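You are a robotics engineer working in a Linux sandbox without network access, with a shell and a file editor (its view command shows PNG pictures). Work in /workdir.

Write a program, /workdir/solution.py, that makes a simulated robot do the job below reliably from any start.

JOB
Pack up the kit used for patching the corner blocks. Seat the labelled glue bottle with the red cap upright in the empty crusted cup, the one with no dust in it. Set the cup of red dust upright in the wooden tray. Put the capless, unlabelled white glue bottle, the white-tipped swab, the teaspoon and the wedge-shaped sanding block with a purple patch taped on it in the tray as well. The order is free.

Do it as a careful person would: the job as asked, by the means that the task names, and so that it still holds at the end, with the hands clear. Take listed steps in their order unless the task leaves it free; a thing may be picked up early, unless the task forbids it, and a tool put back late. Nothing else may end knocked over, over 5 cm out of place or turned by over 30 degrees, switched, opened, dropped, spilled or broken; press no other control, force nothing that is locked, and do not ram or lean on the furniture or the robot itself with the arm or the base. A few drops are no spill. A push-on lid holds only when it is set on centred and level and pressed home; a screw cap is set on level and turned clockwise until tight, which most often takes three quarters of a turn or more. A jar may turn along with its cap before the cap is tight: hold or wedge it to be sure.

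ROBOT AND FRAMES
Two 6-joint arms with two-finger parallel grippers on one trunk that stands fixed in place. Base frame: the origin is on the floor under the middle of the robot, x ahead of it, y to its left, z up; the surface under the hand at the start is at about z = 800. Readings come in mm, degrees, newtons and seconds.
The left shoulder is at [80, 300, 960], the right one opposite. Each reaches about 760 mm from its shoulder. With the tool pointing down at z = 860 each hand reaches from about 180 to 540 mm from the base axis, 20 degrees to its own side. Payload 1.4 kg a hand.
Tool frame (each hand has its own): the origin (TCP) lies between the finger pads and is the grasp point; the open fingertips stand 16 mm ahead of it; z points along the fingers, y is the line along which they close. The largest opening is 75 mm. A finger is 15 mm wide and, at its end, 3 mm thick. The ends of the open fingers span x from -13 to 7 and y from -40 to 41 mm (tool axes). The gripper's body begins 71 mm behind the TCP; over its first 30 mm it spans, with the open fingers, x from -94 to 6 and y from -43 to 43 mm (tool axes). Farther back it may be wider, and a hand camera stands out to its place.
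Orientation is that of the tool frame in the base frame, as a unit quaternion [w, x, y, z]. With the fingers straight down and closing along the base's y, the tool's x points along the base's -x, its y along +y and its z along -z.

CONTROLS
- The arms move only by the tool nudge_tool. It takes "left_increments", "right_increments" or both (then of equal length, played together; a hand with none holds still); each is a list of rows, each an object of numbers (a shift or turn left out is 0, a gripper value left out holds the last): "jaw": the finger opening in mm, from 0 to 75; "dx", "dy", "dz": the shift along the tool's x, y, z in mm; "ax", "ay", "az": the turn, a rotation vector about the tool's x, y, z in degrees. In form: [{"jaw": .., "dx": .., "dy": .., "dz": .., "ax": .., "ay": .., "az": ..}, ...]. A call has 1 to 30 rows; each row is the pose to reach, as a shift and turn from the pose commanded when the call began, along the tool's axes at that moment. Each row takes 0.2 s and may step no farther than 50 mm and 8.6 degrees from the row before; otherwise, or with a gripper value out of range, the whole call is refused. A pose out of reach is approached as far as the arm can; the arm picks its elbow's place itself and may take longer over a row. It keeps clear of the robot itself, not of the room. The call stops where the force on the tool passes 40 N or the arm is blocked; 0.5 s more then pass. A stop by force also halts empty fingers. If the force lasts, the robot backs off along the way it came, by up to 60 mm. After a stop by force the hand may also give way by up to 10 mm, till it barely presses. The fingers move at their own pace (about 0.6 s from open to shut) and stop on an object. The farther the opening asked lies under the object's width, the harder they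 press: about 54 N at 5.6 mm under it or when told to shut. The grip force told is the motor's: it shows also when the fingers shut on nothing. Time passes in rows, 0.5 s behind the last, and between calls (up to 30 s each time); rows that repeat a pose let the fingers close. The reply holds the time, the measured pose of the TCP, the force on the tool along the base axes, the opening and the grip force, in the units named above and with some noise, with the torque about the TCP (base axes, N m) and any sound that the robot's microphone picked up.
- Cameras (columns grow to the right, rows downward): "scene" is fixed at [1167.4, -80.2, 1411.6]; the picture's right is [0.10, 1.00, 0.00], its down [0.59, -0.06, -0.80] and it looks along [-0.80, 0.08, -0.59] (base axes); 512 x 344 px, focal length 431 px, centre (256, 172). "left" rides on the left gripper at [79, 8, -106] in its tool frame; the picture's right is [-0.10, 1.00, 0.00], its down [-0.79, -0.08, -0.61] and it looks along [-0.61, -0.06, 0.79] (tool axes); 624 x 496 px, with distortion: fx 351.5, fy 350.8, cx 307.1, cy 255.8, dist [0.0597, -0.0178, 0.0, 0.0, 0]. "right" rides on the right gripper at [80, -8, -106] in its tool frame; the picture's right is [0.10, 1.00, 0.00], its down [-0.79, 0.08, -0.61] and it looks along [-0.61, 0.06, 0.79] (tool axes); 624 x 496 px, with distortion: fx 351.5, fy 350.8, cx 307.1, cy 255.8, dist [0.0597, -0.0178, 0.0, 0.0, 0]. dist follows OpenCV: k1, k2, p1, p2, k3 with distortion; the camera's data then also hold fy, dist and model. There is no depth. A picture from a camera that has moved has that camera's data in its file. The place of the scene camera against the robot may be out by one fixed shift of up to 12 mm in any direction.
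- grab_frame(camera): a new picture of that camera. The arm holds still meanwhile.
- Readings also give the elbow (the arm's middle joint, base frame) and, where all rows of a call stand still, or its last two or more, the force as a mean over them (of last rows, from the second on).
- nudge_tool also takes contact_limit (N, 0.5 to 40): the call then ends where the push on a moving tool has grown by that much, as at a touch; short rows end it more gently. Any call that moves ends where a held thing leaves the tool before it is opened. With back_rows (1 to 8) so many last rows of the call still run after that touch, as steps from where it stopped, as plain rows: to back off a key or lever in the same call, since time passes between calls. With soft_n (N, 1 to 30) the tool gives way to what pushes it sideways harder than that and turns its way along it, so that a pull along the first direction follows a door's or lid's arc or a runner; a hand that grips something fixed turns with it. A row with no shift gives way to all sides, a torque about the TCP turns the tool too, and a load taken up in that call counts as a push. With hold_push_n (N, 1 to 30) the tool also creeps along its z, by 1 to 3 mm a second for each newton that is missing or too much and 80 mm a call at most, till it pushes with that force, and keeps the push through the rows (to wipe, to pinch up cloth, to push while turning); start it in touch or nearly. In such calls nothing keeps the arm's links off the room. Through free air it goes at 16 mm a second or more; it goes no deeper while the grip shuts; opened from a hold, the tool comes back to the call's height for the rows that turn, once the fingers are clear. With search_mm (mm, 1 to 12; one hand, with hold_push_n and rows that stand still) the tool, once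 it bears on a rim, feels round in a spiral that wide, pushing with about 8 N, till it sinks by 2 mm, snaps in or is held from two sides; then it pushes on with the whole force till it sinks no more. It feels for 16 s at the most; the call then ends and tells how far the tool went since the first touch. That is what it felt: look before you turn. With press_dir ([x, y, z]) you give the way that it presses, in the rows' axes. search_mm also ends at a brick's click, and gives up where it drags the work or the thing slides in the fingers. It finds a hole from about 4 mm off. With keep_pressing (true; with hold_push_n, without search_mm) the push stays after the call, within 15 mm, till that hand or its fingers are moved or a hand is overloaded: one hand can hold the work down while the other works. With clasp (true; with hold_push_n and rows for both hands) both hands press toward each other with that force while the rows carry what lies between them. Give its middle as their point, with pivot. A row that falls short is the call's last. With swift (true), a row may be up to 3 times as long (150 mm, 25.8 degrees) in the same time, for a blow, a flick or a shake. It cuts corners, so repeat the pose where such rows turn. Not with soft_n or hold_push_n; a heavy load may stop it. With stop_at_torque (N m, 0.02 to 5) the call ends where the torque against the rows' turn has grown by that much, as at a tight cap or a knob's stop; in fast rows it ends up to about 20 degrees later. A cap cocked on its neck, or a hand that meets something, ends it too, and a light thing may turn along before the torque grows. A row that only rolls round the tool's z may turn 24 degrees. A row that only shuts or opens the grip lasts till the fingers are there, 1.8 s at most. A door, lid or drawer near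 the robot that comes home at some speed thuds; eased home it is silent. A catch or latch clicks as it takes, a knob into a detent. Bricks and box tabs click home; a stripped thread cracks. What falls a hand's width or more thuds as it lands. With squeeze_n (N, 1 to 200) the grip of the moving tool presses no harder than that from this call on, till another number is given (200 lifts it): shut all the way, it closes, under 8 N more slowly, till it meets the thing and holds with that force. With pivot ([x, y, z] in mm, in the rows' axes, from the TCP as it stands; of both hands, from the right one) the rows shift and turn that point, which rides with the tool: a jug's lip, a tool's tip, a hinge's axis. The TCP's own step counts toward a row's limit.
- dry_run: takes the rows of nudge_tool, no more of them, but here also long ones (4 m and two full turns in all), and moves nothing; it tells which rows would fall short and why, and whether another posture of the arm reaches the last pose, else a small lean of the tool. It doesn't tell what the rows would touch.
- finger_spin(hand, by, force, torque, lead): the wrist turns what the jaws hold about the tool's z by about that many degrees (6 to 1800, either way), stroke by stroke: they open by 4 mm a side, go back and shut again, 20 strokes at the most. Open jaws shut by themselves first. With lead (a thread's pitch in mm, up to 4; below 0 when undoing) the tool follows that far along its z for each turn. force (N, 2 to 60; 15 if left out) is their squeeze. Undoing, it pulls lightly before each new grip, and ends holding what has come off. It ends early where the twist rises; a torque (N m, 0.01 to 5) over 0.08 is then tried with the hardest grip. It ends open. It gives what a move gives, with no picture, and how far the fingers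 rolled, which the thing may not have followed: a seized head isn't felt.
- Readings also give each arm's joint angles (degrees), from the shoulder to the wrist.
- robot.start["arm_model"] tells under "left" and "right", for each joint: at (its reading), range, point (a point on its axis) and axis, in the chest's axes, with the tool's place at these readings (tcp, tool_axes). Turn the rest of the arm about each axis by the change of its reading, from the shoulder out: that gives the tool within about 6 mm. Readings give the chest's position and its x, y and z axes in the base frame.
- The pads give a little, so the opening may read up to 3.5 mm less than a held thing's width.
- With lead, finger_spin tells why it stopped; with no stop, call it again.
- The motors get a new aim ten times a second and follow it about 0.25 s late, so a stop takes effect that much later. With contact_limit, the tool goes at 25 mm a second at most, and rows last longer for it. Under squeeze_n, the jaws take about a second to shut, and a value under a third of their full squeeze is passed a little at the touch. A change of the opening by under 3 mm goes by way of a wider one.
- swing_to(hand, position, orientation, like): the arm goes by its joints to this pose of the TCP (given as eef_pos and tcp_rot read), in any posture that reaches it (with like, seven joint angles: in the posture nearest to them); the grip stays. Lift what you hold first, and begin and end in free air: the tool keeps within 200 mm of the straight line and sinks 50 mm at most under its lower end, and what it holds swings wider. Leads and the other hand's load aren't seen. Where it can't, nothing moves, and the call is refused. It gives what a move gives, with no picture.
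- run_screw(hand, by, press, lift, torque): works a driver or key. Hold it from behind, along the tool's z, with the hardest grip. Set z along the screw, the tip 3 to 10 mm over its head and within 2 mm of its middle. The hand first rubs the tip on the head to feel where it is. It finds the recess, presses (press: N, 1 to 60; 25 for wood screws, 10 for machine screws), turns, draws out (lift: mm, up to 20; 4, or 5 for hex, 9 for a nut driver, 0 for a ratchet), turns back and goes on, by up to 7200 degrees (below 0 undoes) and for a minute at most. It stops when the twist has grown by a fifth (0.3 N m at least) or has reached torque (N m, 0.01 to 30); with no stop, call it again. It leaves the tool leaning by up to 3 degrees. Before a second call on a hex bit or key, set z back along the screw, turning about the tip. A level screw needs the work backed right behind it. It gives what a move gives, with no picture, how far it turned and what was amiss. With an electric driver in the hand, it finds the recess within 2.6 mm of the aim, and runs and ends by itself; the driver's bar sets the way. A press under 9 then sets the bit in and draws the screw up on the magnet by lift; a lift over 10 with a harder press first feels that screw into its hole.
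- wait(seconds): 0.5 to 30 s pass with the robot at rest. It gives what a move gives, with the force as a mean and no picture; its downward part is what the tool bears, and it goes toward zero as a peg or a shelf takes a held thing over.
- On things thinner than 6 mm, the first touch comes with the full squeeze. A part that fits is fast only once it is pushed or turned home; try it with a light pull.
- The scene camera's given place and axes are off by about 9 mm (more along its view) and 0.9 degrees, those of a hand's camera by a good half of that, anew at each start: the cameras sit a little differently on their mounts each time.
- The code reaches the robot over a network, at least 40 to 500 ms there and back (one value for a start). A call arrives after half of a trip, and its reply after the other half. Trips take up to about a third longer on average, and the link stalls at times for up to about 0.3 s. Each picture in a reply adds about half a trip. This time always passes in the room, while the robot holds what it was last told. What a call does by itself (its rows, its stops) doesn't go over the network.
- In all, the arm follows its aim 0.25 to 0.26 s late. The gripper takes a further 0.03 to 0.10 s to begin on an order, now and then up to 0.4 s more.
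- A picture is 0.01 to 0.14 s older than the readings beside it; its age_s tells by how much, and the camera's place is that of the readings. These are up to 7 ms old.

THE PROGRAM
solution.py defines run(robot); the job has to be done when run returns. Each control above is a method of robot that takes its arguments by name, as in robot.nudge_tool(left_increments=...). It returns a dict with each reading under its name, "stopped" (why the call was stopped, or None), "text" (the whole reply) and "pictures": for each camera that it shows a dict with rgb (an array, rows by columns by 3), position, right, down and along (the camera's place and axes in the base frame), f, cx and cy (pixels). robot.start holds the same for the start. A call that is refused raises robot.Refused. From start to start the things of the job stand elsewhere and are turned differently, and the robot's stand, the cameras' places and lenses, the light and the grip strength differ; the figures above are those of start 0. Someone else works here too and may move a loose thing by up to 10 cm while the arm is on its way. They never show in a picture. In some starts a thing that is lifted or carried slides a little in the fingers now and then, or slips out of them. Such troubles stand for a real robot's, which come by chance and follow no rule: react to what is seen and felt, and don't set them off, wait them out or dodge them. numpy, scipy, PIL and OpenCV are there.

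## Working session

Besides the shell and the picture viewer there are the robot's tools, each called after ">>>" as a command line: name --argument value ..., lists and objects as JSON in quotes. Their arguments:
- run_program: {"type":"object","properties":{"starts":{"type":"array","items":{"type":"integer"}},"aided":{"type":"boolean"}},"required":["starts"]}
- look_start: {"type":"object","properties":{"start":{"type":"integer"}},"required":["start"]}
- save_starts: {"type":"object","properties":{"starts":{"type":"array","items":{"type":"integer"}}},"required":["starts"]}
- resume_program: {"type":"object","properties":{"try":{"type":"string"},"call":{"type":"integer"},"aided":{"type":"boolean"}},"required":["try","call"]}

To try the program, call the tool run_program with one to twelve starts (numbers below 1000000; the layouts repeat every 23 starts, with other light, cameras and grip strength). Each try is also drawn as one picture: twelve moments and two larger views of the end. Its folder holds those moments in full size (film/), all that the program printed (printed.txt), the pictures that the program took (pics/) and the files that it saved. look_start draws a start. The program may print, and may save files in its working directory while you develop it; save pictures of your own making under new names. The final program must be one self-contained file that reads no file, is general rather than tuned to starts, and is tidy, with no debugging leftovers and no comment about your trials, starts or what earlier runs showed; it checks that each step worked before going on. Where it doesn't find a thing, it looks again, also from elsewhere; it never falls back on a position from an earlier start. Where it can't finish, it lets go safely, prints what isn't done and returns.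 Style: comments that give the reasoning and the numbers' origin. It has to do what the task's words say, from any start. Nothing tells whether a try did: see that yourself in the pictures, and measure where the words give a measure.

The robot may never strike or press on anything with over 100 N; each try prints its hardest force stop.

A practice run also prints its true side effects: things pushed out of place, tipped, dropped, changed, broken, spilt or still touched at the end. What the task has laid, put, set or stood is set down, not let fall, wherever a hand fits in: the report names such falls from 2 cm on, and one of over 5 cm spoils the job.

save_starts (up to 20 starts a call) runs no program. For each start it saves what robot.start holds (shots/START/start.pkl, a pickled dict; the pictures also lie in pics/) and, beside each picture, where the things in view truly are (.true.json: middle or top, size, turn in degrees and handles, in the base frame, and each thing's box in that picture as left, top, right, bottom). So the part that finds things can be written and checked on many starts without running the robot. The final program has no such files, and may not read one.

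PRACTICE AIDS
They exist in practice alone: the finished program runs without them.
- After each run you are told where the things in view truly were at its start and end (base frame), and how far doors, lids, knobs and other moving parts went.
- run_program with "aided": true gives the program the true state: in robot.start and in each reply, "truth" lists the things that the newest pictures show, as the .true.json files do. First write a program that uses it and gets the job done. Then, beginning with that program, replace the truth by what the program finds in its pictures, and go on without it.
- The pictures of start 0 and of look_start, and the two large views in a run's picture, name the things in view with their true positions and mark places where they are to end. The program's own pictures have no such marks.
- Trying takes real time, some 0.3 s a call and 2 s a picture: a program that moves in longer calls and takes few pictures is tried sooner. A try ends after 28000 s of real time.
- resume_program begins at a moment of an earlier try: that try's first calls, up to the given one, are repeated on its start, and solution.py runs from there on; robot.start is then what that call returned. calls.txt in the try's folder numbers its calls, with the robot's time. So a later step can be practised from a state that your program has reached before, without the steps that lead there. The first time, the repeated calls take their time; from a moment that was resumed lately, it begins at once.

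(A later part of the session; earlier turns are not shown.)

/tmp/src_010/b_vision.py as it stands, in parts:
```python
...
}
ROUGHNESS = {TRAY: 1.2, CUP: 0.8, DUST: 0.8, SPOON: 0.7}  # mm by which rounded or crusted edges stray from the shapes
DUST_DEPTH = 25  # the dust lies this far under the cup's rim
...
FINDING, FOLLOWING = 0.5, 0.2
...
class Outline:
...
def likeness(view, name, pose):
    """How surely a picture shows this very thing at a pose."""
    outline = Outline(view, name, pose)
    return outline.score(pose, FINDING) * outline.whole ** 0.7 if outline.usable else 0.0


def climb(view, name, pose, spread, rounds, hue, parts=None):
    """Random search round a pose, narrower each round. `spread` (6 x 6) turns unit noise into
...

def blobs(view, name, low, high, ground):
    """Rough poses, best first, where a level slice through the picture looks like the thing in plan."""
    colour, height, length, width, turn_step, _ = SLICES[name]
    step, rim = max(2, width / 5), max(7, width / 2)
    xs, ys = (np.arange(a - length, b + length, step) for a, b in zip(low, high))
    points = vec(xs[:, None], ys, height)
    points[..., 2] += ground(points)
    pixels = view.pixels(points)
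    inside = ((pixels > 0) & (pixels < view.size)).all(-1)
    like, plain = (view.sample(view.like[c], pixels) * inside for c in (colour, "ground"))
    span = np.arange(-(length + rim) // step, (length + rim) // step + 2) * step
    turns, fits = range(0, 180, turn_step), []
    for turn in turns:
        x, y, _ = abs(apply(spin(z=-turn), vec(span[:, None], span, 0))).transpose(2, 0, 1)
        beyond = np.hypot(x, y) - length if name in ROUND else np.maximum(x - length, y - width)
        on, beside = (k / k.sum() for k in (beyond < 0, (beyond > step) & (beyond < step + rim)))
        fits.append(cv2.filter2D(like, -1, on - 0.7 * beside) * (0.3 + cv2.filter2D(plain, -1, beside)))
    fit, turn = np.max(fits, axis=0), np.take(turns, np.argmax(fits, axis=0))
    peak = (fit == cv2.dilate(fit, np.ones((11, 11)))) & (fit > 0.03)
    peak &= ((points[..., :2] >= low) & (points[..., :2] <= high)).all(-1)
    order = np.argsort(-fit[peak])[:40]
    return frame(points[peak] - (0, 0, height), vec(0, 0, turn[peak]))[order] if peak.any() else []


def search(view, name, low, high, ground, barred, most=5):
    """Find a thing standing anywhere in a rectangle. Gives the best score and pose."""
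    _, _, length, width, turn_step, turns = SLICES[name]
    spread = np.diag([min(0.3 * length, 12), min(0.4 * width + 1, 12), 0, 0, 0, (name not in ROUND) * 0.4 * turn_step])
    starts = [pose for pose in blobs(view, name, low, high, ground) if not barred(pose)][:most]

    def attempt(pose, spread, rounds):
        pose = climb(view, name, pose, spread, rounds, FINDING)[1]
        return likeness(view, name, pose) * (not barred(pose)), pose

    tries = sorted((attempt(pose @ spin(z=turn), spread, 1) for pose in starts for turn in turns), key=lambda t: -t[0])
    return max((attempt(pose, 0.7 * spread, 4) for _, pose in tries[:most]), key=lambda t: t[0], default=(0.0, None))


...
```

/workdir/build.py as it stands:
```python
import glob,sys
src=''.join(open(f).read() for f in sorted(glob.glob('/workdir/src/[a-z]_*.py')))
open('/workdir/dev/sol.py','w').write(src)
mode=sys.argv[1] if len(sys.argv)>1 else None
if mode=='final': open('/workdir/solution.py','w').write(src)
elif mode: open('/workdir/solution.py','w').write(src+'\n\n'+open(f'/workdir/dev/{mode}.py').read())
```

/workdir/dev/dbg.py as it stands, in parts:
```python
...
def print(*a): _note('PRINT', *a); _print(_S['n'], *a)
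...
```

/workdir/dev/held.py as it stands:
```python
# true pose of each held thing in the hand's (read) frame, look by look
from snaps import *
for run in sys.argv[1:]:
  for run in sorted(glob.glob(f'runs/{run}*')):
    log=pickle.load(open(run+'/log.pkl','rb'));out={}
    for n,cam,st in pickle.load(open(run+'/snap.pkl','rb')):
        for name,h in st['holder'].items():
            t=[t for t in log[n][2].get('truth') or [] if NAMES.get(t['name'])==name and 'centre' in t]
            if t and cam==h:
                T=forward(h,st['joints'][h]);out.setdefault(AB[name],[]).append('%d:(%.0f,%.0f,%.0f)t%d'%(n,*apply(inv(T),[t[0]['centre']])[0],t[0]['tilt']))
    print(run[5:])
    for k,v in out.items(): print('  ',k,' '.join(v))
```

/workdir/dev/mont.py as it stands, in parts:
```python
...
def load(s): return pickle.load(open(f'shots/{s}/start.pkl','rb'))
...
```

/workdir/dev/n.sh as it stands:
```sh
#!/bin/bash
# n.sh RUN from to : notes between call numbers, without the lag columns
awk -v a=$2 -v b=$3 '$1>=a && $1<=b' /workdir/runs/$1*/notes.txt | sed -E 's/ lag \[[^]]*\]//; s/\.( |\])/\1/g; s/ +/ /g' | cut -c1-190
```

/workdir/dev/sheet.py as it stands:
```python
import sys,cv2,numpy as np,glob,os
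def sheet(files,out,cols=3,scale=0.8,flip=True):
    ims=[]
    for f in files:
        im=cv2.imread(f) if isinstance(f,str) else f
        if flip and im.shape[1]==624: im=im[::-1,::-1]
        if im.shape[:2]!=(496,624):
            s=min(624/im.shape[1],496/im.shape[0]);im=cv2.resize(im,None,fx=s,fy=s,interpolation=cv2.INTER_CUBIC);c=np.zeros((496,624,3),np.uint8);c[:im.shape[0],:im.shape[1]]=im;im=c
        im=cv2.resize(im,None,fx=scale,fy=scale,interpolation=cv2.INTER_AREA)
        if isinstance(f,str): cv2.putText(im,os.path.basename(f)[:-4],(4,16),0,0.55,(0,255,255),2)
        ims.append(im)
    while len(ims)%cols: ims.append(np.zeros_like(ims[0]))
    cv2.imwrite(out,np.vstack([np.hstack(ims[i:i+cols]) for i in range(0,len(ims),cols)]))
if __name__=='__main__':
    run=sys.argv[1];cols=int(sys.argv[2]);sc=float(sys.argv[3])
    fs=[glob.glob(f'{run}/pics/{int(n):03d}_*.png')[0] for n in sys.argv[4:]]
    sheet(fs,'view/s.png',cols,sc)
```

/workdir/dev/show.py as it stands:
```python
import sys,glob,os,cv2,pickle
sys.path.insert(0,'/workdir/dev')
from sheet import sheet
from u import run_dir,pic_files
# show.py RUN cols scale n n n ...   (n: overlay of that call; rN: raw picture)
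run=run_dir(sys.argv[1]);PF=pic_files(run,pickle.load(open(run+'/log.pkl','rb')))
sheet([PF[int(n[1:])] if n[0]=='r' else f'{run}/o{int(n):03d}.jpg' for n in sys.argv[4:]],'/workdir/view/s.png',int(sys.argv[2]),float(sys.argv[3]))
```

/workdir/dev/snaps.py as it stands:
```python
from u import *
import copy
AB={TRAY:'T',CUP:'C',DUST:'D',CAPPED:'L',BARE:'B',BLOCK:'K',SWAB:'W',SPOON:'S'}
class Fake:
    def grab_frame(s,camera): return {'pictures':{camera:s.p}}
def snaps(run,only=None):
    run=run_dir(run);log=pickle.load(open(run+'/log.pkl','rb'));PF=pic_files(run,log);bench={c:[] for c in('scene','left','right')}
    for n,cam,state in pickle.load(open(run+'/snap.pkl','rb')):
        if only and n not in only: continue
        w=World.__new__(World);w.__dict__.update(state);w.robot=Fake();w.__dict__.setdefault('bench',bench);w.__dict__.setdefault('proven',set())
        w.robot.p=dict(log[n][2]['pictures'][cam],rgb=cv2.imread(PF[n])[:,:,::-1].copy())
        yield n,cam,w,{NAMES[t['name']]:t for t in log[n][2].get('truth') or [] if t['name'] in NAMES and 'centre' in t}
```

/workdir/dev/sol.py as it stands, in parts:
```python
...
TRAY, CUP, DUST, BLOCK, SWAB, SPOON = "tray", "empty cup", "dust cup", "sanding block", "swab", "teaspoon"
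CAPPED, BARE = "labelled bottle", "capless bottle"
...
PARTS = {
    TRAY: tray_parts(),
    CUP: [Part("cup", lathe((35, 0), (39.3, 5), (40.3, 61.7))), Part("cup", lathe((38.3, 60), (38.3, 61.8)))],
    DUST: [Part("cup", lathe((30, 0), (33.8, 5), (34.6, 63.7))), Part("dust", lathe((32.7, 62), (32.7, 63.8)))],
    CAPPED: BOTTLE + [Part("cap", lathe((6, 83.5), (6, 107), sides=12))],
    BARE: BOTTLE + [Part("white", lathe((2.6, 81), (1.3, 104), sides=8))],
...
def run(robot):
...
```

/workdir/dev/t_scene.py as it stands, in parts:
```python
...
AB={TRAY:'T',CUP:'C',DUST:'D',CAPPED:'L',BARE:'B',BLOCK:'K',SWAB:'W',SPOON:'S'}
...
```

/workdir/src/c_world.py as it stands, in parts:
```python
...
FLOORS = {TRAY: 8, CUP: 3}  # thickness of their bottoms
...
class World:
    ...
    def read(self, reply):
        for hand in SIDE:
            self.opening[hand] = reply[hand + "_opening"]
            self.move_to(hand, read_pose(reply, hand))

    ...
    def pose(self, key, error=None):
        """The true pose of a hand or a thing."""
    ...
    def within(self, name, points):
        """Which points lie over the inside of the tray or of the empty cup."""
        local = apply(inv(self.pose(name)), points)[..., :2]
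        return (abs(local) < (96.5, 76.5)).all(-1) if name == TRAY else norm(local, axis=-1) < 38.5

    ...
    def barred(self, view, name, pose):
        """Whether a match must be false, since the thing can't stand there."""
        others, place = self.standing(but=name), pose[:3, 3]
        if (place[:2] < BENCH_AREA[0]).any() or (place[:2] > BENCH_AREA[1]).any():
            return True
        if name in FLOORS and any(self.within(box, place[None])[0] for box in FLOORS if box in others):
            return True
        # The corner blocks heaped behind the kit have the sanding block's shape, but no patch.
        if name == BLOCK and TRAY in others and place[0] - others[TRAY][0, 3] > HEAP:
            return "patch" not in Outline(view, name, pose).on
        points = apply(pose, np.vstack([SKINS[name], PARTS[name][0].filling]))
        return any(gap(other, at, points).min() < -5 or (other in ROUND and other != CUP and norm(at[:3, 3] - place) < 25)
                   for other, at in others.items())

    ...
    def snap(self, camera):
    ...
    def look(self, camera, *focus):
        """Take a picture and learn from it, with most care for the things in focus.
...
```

```bash
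cd /workdir && ls runs | grep 011 && grep -n "PICK\|PRINT\|RELOC\|stand" runs/011_start33/notes.txt | cut -c1-190 | sed -n 1,60p; bash dev/n.sh 011_start33 44 50
```

```text
011_start24
011_start33
011_start34
011_start36
011_start38
011_start39
011_start42
011_start43
5:  5   stand tray [382.  32. 800.]
6:  5   stand empty cup [561.  60. 800.]
7:  5   stand dust cup [565.  58. 803.]
8:  5   stand labelled bottle [ 531. -255.  800.]
9:  5   stand capless bottle [476. 186. 800.]
10:  5   stand sanding block [479. 282. 800.]
11:  5   stand swab [ 359. -144.  800.]
12:  5   stand teaspoon [ 373. -345.  800.]
15:  7   stand empty cup [591. -82. 800.]
16:  7   stand dust cup [597. -84. 803.]
17:  7   RELOCATE empty cup
19:  7 PICK r swab 0.1 along=-9 height=0 tilt=18 opening=36 roll=9 pitch=0 turn=44 over=-1 rise=63 retreat=18 u=-49 v=0 skew=0 heading=5 flip=-0 up=69 back=25
37: 23   stand swab [375.  17. 808.]
43: 28 PICK r teaspoon 0.1 along=3 height=2 tilt=13 opening=35 roll=-0 pitch=0 turn=37 over=-1 rise=63 retreat=16 u=-22 v=12 skew=0 heading=1 flip=-1 up=72 back=24
61: 44   stand teaspoon [401.  28. 808.]
67: 49 PICK r labelled bottle 62.8 along=0 height=92 tilt=48 opening=50 roll=-2 pitch=4 turn=-24 over=-0 rise=52 retreat=6 u=12 v=4 skew=0 heading=-10 flip=0 up=76 back=21
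68: 49 PICK l labelled bottle 90.9 along=-2 height=92 tilt=64 opening=47 roll=-2 pitch=4 turn=25 over=-0 rise=61 retreat=29 u=12 v=4 skew=0 heading=1 flip=0 up=59 back=66
69: 49 PRINT Setback: there is no safe grip on the labelled bottle.
72: 51 PICK r labelled bottle 63.0 along=-0 height=92 tilt=50 opening=50 roll=-2 pitch=4 turn=-29 over=1 rise=65 retreat=20 u=5 v=5 skew=0 heading=3 flip=-0 up=71 back=30
73: 51 PICK l labelled bottle 90.9 along=-2 height=92 tilt=64 opening=46 roll=-2 pitch=4 turn=18 over=-1 rise=54 retreat=27 u=11 v=2 skew=0 heading=-0 flip=-0 up=59 back=64
74: 51 PRINT Setback: there is no safe grip on the labelled bottle.
77: 53 PICK r labelled bottle 63.3 along=-0 height=92 tilt=63 opening=50 roll=2 pitch=4 turn=30 over=-0 rise=52 retreat=16 u=11 v=6 skew=0 heading=-30 flip=0 up=72 back=50
78: 53 PICK l labelled bottle 91.2 along=-2 height=92 tilt=64 opening=48 roll=-2 pitch=4 turn=19 over=1 rise=57 retreat=22 u=11 v=2 skew=0 heading=-0 flip=0 up=76 back=69
79: 53 PRINT Setback: there is no safe grip on the labelled bottle.
82: 55 PICK r labelled bottle 63.1 along=-0 height=92 tilt=44 opening=46 roll=2 pitch=4 turn=20 over=-1 rise=68 retreat=24 u=12 v=2 skew=0 heading=3 flip=-0 up=67 back=21
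83: 55 PICK l labelled bottle 91.5 along=-2 height=92 tilt=64 opening=50 roll=-2 pitch=4 turn=20 over=-1 rise=61 retreat=11 u=11 v=1 skew=0 heading=1 flip=1 up=62 back=67
84: 55 PRINT Setback: there is no safe grip on the labelled bottle.
90: 61   stand dust cup [576.  47. 800.]
91: 61   RELOCATE dust cup
93: 61 PICK l dust cup 0.7 along=-2 height=59 tilt=46 opening=25 roll=0 pitch=-0 turn=-35 over=-1 rise=63 retreat=20 u=32 v=-49 skew=0 heading=4 flip=-1 up=66 back=24
112: 79   stand dust cup [452. -35. 808.]
118: 84 PICK l sanding block 0.3 along=1 height=22 tilt=25 opening=59 roll=-0 pitch=-0 turn=16 over=-1 rise=63 retreat=16 u=23 v=41 skew=0 heading=11 flip=0 up=73 back=20
136:101   stand sanding block [443.  56. 808.]
142:106 PICK l capless bottle 1.8 along=0 height=44 tilt=35 opening=60 roll=1 pitch=2 turn=32 over=0 rise=75 retreat=26 u=53 v=63 skew=0 heading=-2 flip=-1 up=69 back=14
160:122   stand capless bottle [476.  78. 808.]
173:134 PICK r labelled bottle 0.0 along=-0 height=92 tilt=39 opening=50 roll=-0 pitch=-0 turn=-0 over=1 rise=61 retreat=14 u=-0 v=-0 skew=0 heading=1 flip=-1 up=69 back=24
191:150   stand labelled bottle [594. -82. 803.]
 44 grip 16 -> 16.2 0.4
 44 stand teaspoon [401 28 808]
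 45 glide r [405 13 888] err [-1.7 -0 -1.3] Fz -2.6 op 16.2
 46 grip 75 -> 74.7 0.1
 47 look r corr 0.3 0.1 T0.69/4 W0.77/2 S0.69/4
 48 glide r [ 428 -272 990] err [ 0.6 -1.1 1.7] Fz -1.9 op 74.7
 49 look r corr 1.2 0.6 C0.70/8 D0.40/145 L0.69/4
 49 PICK r labelled bottle 62.8 along=0 height=92 tilt=48 opening=50 roll=-2 pitch=4 turn=-24 over=-0 rise=52 retreat=6 u=12 v=4 skew=0 heading=-10 flip=0 up=76 back=21
 49 PICK l labelled bottle 90.9 along=-2 height=92 tilt=64 opening=47 roll=-2 pitch=4 turn=25 over=-0 rise=61 retreat=29 u=12 v=4 skew=0 heading=1 flip=0 up=59 back=66
 49 PRINT Setback: there is no safe grip on the labelled bottle.
 50 glide r [ 427 -272 990] err [-0.8 -0.6 -1 ] Fz -4.4 op 74.7
```

```bash
cd /workdir && grep -H "RELOC\|PRINT\|!!\|travel cost\|cpu" runs/011_*/notes.txt | cut -c6-170; python3 dev/held.py 011 | cut -c1-150
```

```text
011_start24/notes.txt:116   RELOCATE sanding block
011_start24/notes.txt:144 cpu 154 clock 434.8
011_start33/notes.txt:  7   RELOCATE empty cup
011_start33/notes.txt: 49 PRINT Setback: there is no safe grip on the labelled bottle.
011_start33/notes.txt: 51 PRINT Setback: there is no safe grip on the labelled bottle.
011_start33/notes.txt: 53 PRINT Setback: there is no safe grip on the labelled bottle.
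011_start33/notes.txt: 55 PRINT Setback: there is no safe grip on the labelled bottle.
011_start33/notes.txt: 61   RELOCATE dust cup
011_start33/notes.txt:162 cpu 172 clock 482.6
011_start34/notes.txt:141 cpu 141 clock 390.0
011_start36/notes.txt: 33   RELOCATE teaspoon
011_start36/notes.txt: 33 PRINT Setback: the teaspoon is not where it was seen.
011_start36/notes.txt:150 cpu 154 clock 431.8
011_start38/notes.txt:141 cpu 149 clock 423.2
011_start39/notes.txt: 33   RELOCATE teaspoon
011_start39/notes.txt: 33 PRINT Setback: the teaspoon is not where it was seen.
011_start39/notes.txt:149 cpu 146 clock 394.3
011_start42/notes.txt:142 cpu 140 clock 407.6
011_start43/notes.txt: 78   RELOCATE dust cup
011_start43/notes.txt:143 cpu 141 clock 390.7
011_start24
   W 19:(-9,-1,17)t7 22:(-11,-2,18)t15 24:(-10,-2,18)t16
   S 41:(-2,-1,11)t7 44:(-2,-1,12)t3 46:(-1,-1,12)t3
   L 63:(22,-1,26)t1 65:(22,-3,27)t1 67:(22,-3,27)t0
   D 86:(33,40,29)t3 88:(38,40,24)t2 90:(37,39,24)t1
   K 107:(9,0,6)t2 109:(11,5,2)t5 111:(12,5,2)t5
   B 128:(-1,7,-5)t0 130:(-6,8,-3)t1 132:(-5,7,-4)t2
011_start33
   W 17:(-7,-1,16)t12 19:(-7,-3,19)t4 21:(-7,-2,19)t5
   S 38:(-0,-1,10)t10 40:(1,-2,13)t12 42:(1,-3,12)t12
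   D 73:(19,30,19)t2 75:(18,30,19)t1 77:(18,30,20)t1
   K 94:(-5,0,-1)t0 97:(-3,-1,1)t2 99:(-5,-2,1)t0
   B 116:(-11,-1,-10)t0 118:(-11,-1,-10)t2 120:(-12,-0,-10)t2
   L 144:(19,-0,30)t1 146:(18,-1,30)t1 148:(18,-2,30)t0
011_start34
   W 17:(-3,-1,23)t4 19:(6,-3,20)t2 21:(7,-2,20)t2
   S 38:(4,-3,15)t1 40:(11,-4,15)t1 42:(12,-3,14)t1
   L 59:(34,-2,36)t1 61:(34,-9,36)t1 63:(35,-9,37)t0
   D 82:(22,-35,23)t2 84:(20,-33,20)t4 86:(22,-34,19)t4
   K 103:(2,1,1)t1 106:(-0,2,4)t1 108:(-1,0,5)t0
   B 125:(-10,-1,-8)t1 127:(-10,-0,-9)t2 129:(-8,-3,-10)t3
011_start36
   W 17:(-10,3,13)t2 19:(-13,-0,22)t2 21:(-13,-0,23)t2
   S 47:(1,-3,8)t12 49:(-8,-0,11)t22 51:(-10,-0,12)t22
   L 68:(29,2,16)t1 70:(29,4,15)t1 72:(29,3,16)t1
   D 91:(20,-35,21)t2 93:(19,-33,20)t2 95:(19,-33,21)t1
   K 112:(-1,-0,-2)t0 115:(2,-1,-3)t2 117:(2,0,-2)t2
   B 134:(-9,1,-12)t1 136:(-9,-0,-11)t1 138:(-9,-0,-10)t2
011_start38
   W 17:(-4,-0,12)t2 19:(-4,-2,19)t7 21:(-4,-2,19)t6
   S 38:(-4,-1,12)t0 41:(-5,-2,14)t6 43:(-5,-1,14)t6
   L 60:(27,0,23)t1 62:(26,-1,24)t0 64:(26,-0,24)t1
   D 83:(24,-36,12)t2 85:(23,-37,11)t4 87:(24,-37,11)t3
   K 104:(-5,-1,1)t0 106:(-6,-3,1)t1 108:(-7,-3,1)t2
   B 125:(-15,-2,-8)t0 127:(-11,-3,-14)t2 129:(-10,-6,-15)t3
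011_start39
   W 17:(-6,1,14)t7 19:(-8,2,18)t3 21:(-7,1,17)t5
   S 47:(-0,2,10)t5 49:(-3,2,12)t1 51:(-3,2,11)t1
   L 68:(24,1,22)t1 70:(24,4,22)t1 72:(24,3,22)t0
   D 91:(25,40,25)t3 93:(29,40,22)t2 95:(29,40,23)t1
   K 112:(4,-0,8)t2 114:(8,7,6)t0 116:(9,5,6)t1
   B 133:(-3,4,-4)t1 135:(-6,5,-3)t3 137:(-6,6,-4)t4
011_start42
   W 17:(-6,-3,20)t42 20:(-2,0,18)t45 22:(-1,0,18)t46
   S 39:(-0,3,13)t6 41:(6,0,11)t11 43:(5,2,11)t10
   L 60:(40,-1,27)t2 62:(38,-3,26)t1 64:(39,-3,27)t1
   D 83:(28,-30,30)t3 85:(29,-21,30)t1 87:(29,-20,30)t1
   K 104:(3,4,11)t1 107:(7,4,11)t3 109:(8,4,11)t3
   B 126:(-9,1,-3)t1 128:(-10,5,-3)t1 130:(-11,5,-4)t4
011_start43
   W 17:(-0,-2,17)t2 19:(2,-1,16)t5 21:(-0,1,18)t5
   S 38:(4,-1,10)t2 41:(6,-0,11)t7 43:(6,-1,11)t7
   L 60:(28,1,21)t0 62:(29,-2,21)t2 64:(30,-2,21)t0
   D 83:(25,-32,31)t3 85:(24,-24,33)t2 87:(24,-25,32)t1
   K 104:(-0,-1,5)t1 106:(8,-0,4)t1 108:(8,0,2)t1
   B 125:(-5,2,-6)t1 127:(-9,5,-5)t3 129:(-10,6,-5)t2
```

```bash
cd /workdir && bash dev/n.sh 011_start33 5 7 | grep look; python3 dev/show.py 011_start33 3 1.0 r5 5 7; grep -n "RELOC" -A1 runs/011_start24/notes.txt runs/011_start43/notes.txt runs/011_start36/notes.txt runs/011_start39/notes.txt | cut -c1-160
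```

```text
 5 look s corr 7.1 1.6 T0.44 C0.53 D0.58/11 L0.69/12 B0.69/9 K0.62/9 W0.61/11 S0.51/12
 7 look r corr 7.3 3.6 T0.75/3 C0.72/3 D0.75/139 L0.66/2 W0.86/2 S0.70/1
runs/011_start24/notes.txt:137:116   RELOCATE sanding block
runs/011_start24/notes.txt-138-116 look l corr 1.6 0.4 T0.63/6 C0.66/8 D0.60/8 K0.74/6 W0.67/5 S0.48/6
--
runs/011_start43/notes.txt:95: 78   RELOCATE dust cup
runs/011_start43/notes.txt-96- 78 look l corr 0.1 0.1 D0.57/8
--
runs/011_start36/notes.txt:46: 33   RELOCATE teaspoon
runs/011_start36/notes.txt-47- 33 look r corr 1.0 0.2 T0.81/9 B0.50/11 S0.55/7
--
runs/011_start39/notes.txt:46: 33   RELOCATE teaspoon
runs/011_start39/notes.txt-47- 33 look r corr 0.8 0.2 T0.68/10 S0.52/15
```

View /workdir/view/s.png

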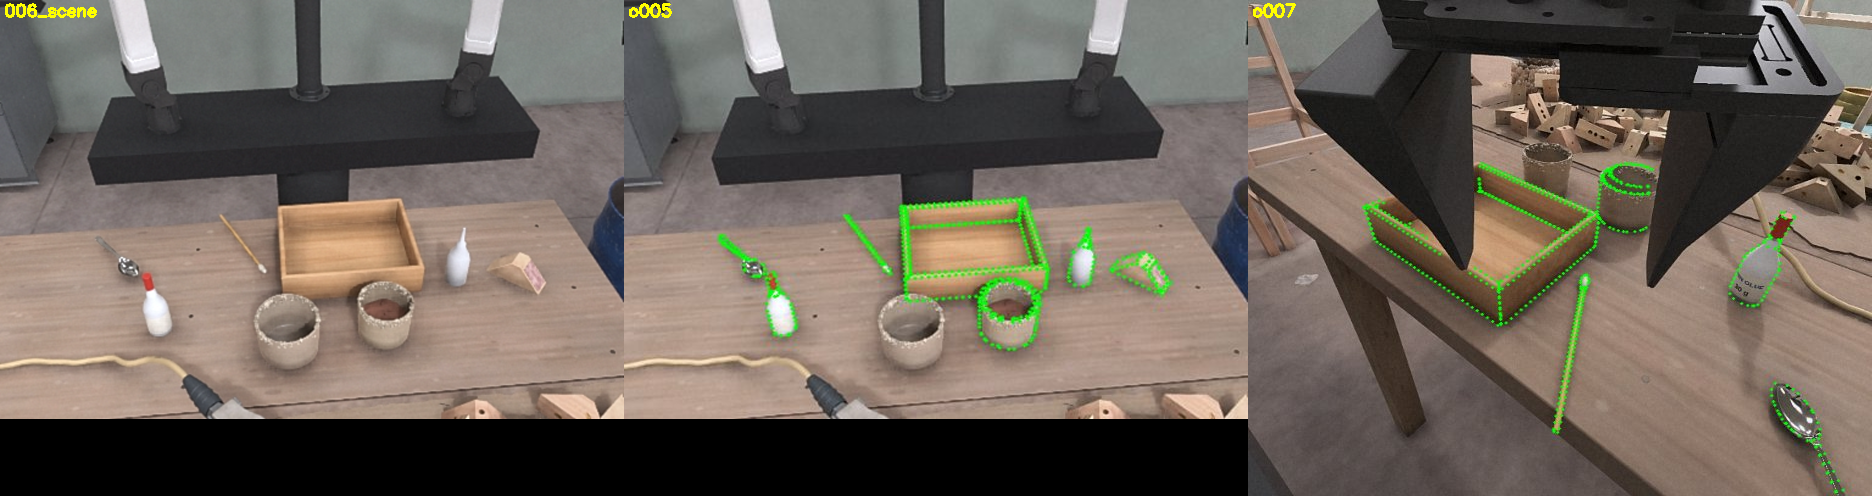

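```bash
cd /workdir && cat dev/t_scene.py && python3 - <<'E'
p='src/b_vision.py';s=open(p).read()
s=s.replace('''ROUGHNESS = {''','''TWINS = {CUP: DUST, DUST: CUP, CAPPED: BARE, BARE: CAPPED}  # things that may be taken for each other
ROUGHNESS = {''')
s=s.replace('''def blobs(view''','''def twin_likeness(view, name, pose):
    """How well the thing's look-alike would fit in its stead."""
    if name not in TWINS:
        return 0.0
    return likeness(view, TWINS[name], climb(view, TWINS[name], pose, np.diag([5, 5, 0, 0, 0, 0]), 3, FINDING)[1])


def blobs(view''')
s=s.replace('''    return max((attempt(pose, 0.7 * spread, 4) for _, pose in tries[:most]), key=lambda t: t[0], default=(0.0, None))
''','''    tries = sorted((attempt(pose, 0.7 * spread, 4) for _, pose in tries[:most]), key=lambda t: -t[0])
    return next(((score, pose) for score, pose in tries if score > twin_likeness(view, name, pose)), (0.0, None))
''')
open(p,'w').write(s)
p='src/c_world.py';s=open(p).read()
s=s.replace('''        if name in FLOORS and any(self.within(box, place[None])[0] for box in FLOORS if box in others):
            return True
''','''        boxes = [box for box in FLOORS if box in others and self.within(box, place[None])[0]]
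        if (boxes and name in FLOORS) or (CUP in boxes and name == DUST):
            return True
''')
open(p,'w').write(s)
E
python3 build.py; cat > dev/t_first.py <<'E'
# replay the first scene look of every logged run
from snaps import *
def job(run):
    sn=pickle.load(open(run+'/snap.pkl','rb'));n=sn[0][0]
    for n,cam,w,tr in snaps(run,[n]):
        sc=w.look(cam);o=[]
        for k in PARTS:
            if k not in w.anchor: o.append(AB[k]+' MISSING')
            elif k in tr and norm(w.pose(k)[:2,3]-tr[k]['centre'][:2])>40: o.append(AB[k]+' FALSE %.2f'%sc[k])
        if CUP in w.anchor and TRAY in w.anchor and norm((w.pose(CUP)-w.pose(TRAY))[:2,3]-(170,-100))>25: o.append('C/T off')
        return run[5:],o,' '.join('%s%.2f'%(AB[k],s) for k,s in sc.items())
if __name__=='__main__':
    from multiprocessing import Pool
    for r in Pool(2).map(job,[r for a in sys.argv[1:] for r in sorted(glob.glob(f'runs/{a}*'))]):
        if r[1]: print(*r)
E
python3 dev/t_first.py 009 010 011; python3 dev/t_scene.py 2>&1 | tail -25 | cut -c1-200
```

```text
# first scene look on all saved starts, against the fitted true places
from u import *
AB={TRAY:'T',CUP:'C',DUST:'D',CAPPED:'L',BARE:'B',BLOCK:'K',SWAB:'W',SPOON:'S'}
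class Fake:
    def grab_frame(s,camera): return s.start
def job(s):
    G={OLD[k]:v for k,v in pickle.load(open(f'shots/{s%23}/fit.pkl','rb'))[0].items()}
    r=Fake();r.start=pickle.load(open(f'shots/{s}/start.pkl','rb'));w=World(r);sc=w.look('scene');out=''
    d=np.median([w.pose(n)[:2,3]-G[n][:2,3] for n in sc if n in G],axis=0)
    for n in PARTS:
        if n not in sc: out+=' miss '+AB[n]
        elif n in G and norm(w.pose(n)[:2,3]-G[n][:2,3]-d)>28: out+=' FALSE %s %.2f %s'%(AB[n],sc[n],w.pose(n)[:2,3].round())
    return '%d:%s'%(s,out) if out else '',[sc.get(n,np.nan) for n in PARTS],G[BLOCK][0,3]-G[TRAY][0,3]
if __name__=='__main__':
    from multiprocessing import Pool
    R=Pool(2).map(job,range(40));print('; '.join(r[0] for r in R if r[0]));print(np.nanpercentile([r[1] for r in R],[0,10,50],axis=0),max(r[2] for r in R))
009_start22 ['S MISSING'] T0.61 C0.62 D0.68 L0.53 B0.67 K0.69 W0.61
009_start5 ['K MISSING'] T0.66 C0.60 D0.66 L0.67 B0.49 W0.56 S0.54
010_start24 ['W MISSING'] T0.61 C0.57 D0.68 L0.73 B0.58 K0.69 S0.51
010_start26 ['S MISSING'] T0.60 C0.54 D0.67 L0.48 B0.68 K0.65 W0.59
2: miss D; 7: miss S; 12: miss T FALSE W 0.47 [531.  53.] miss S; 15: miss B; 22: miss D miss S; 26: miss B miss S; 31: miss W; 32: miss K; 35: miss W
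[[0.43 0.51 0.52 0.49 0.45 0.45 0.47 0.4 ]
 [0.54 0.54 0.61 0.59 0.48 0.51 0.55 0.44]
 [0.61 0.58 0.67 0.65 0.62 0.62 0.65 0.49]] 188.0
```

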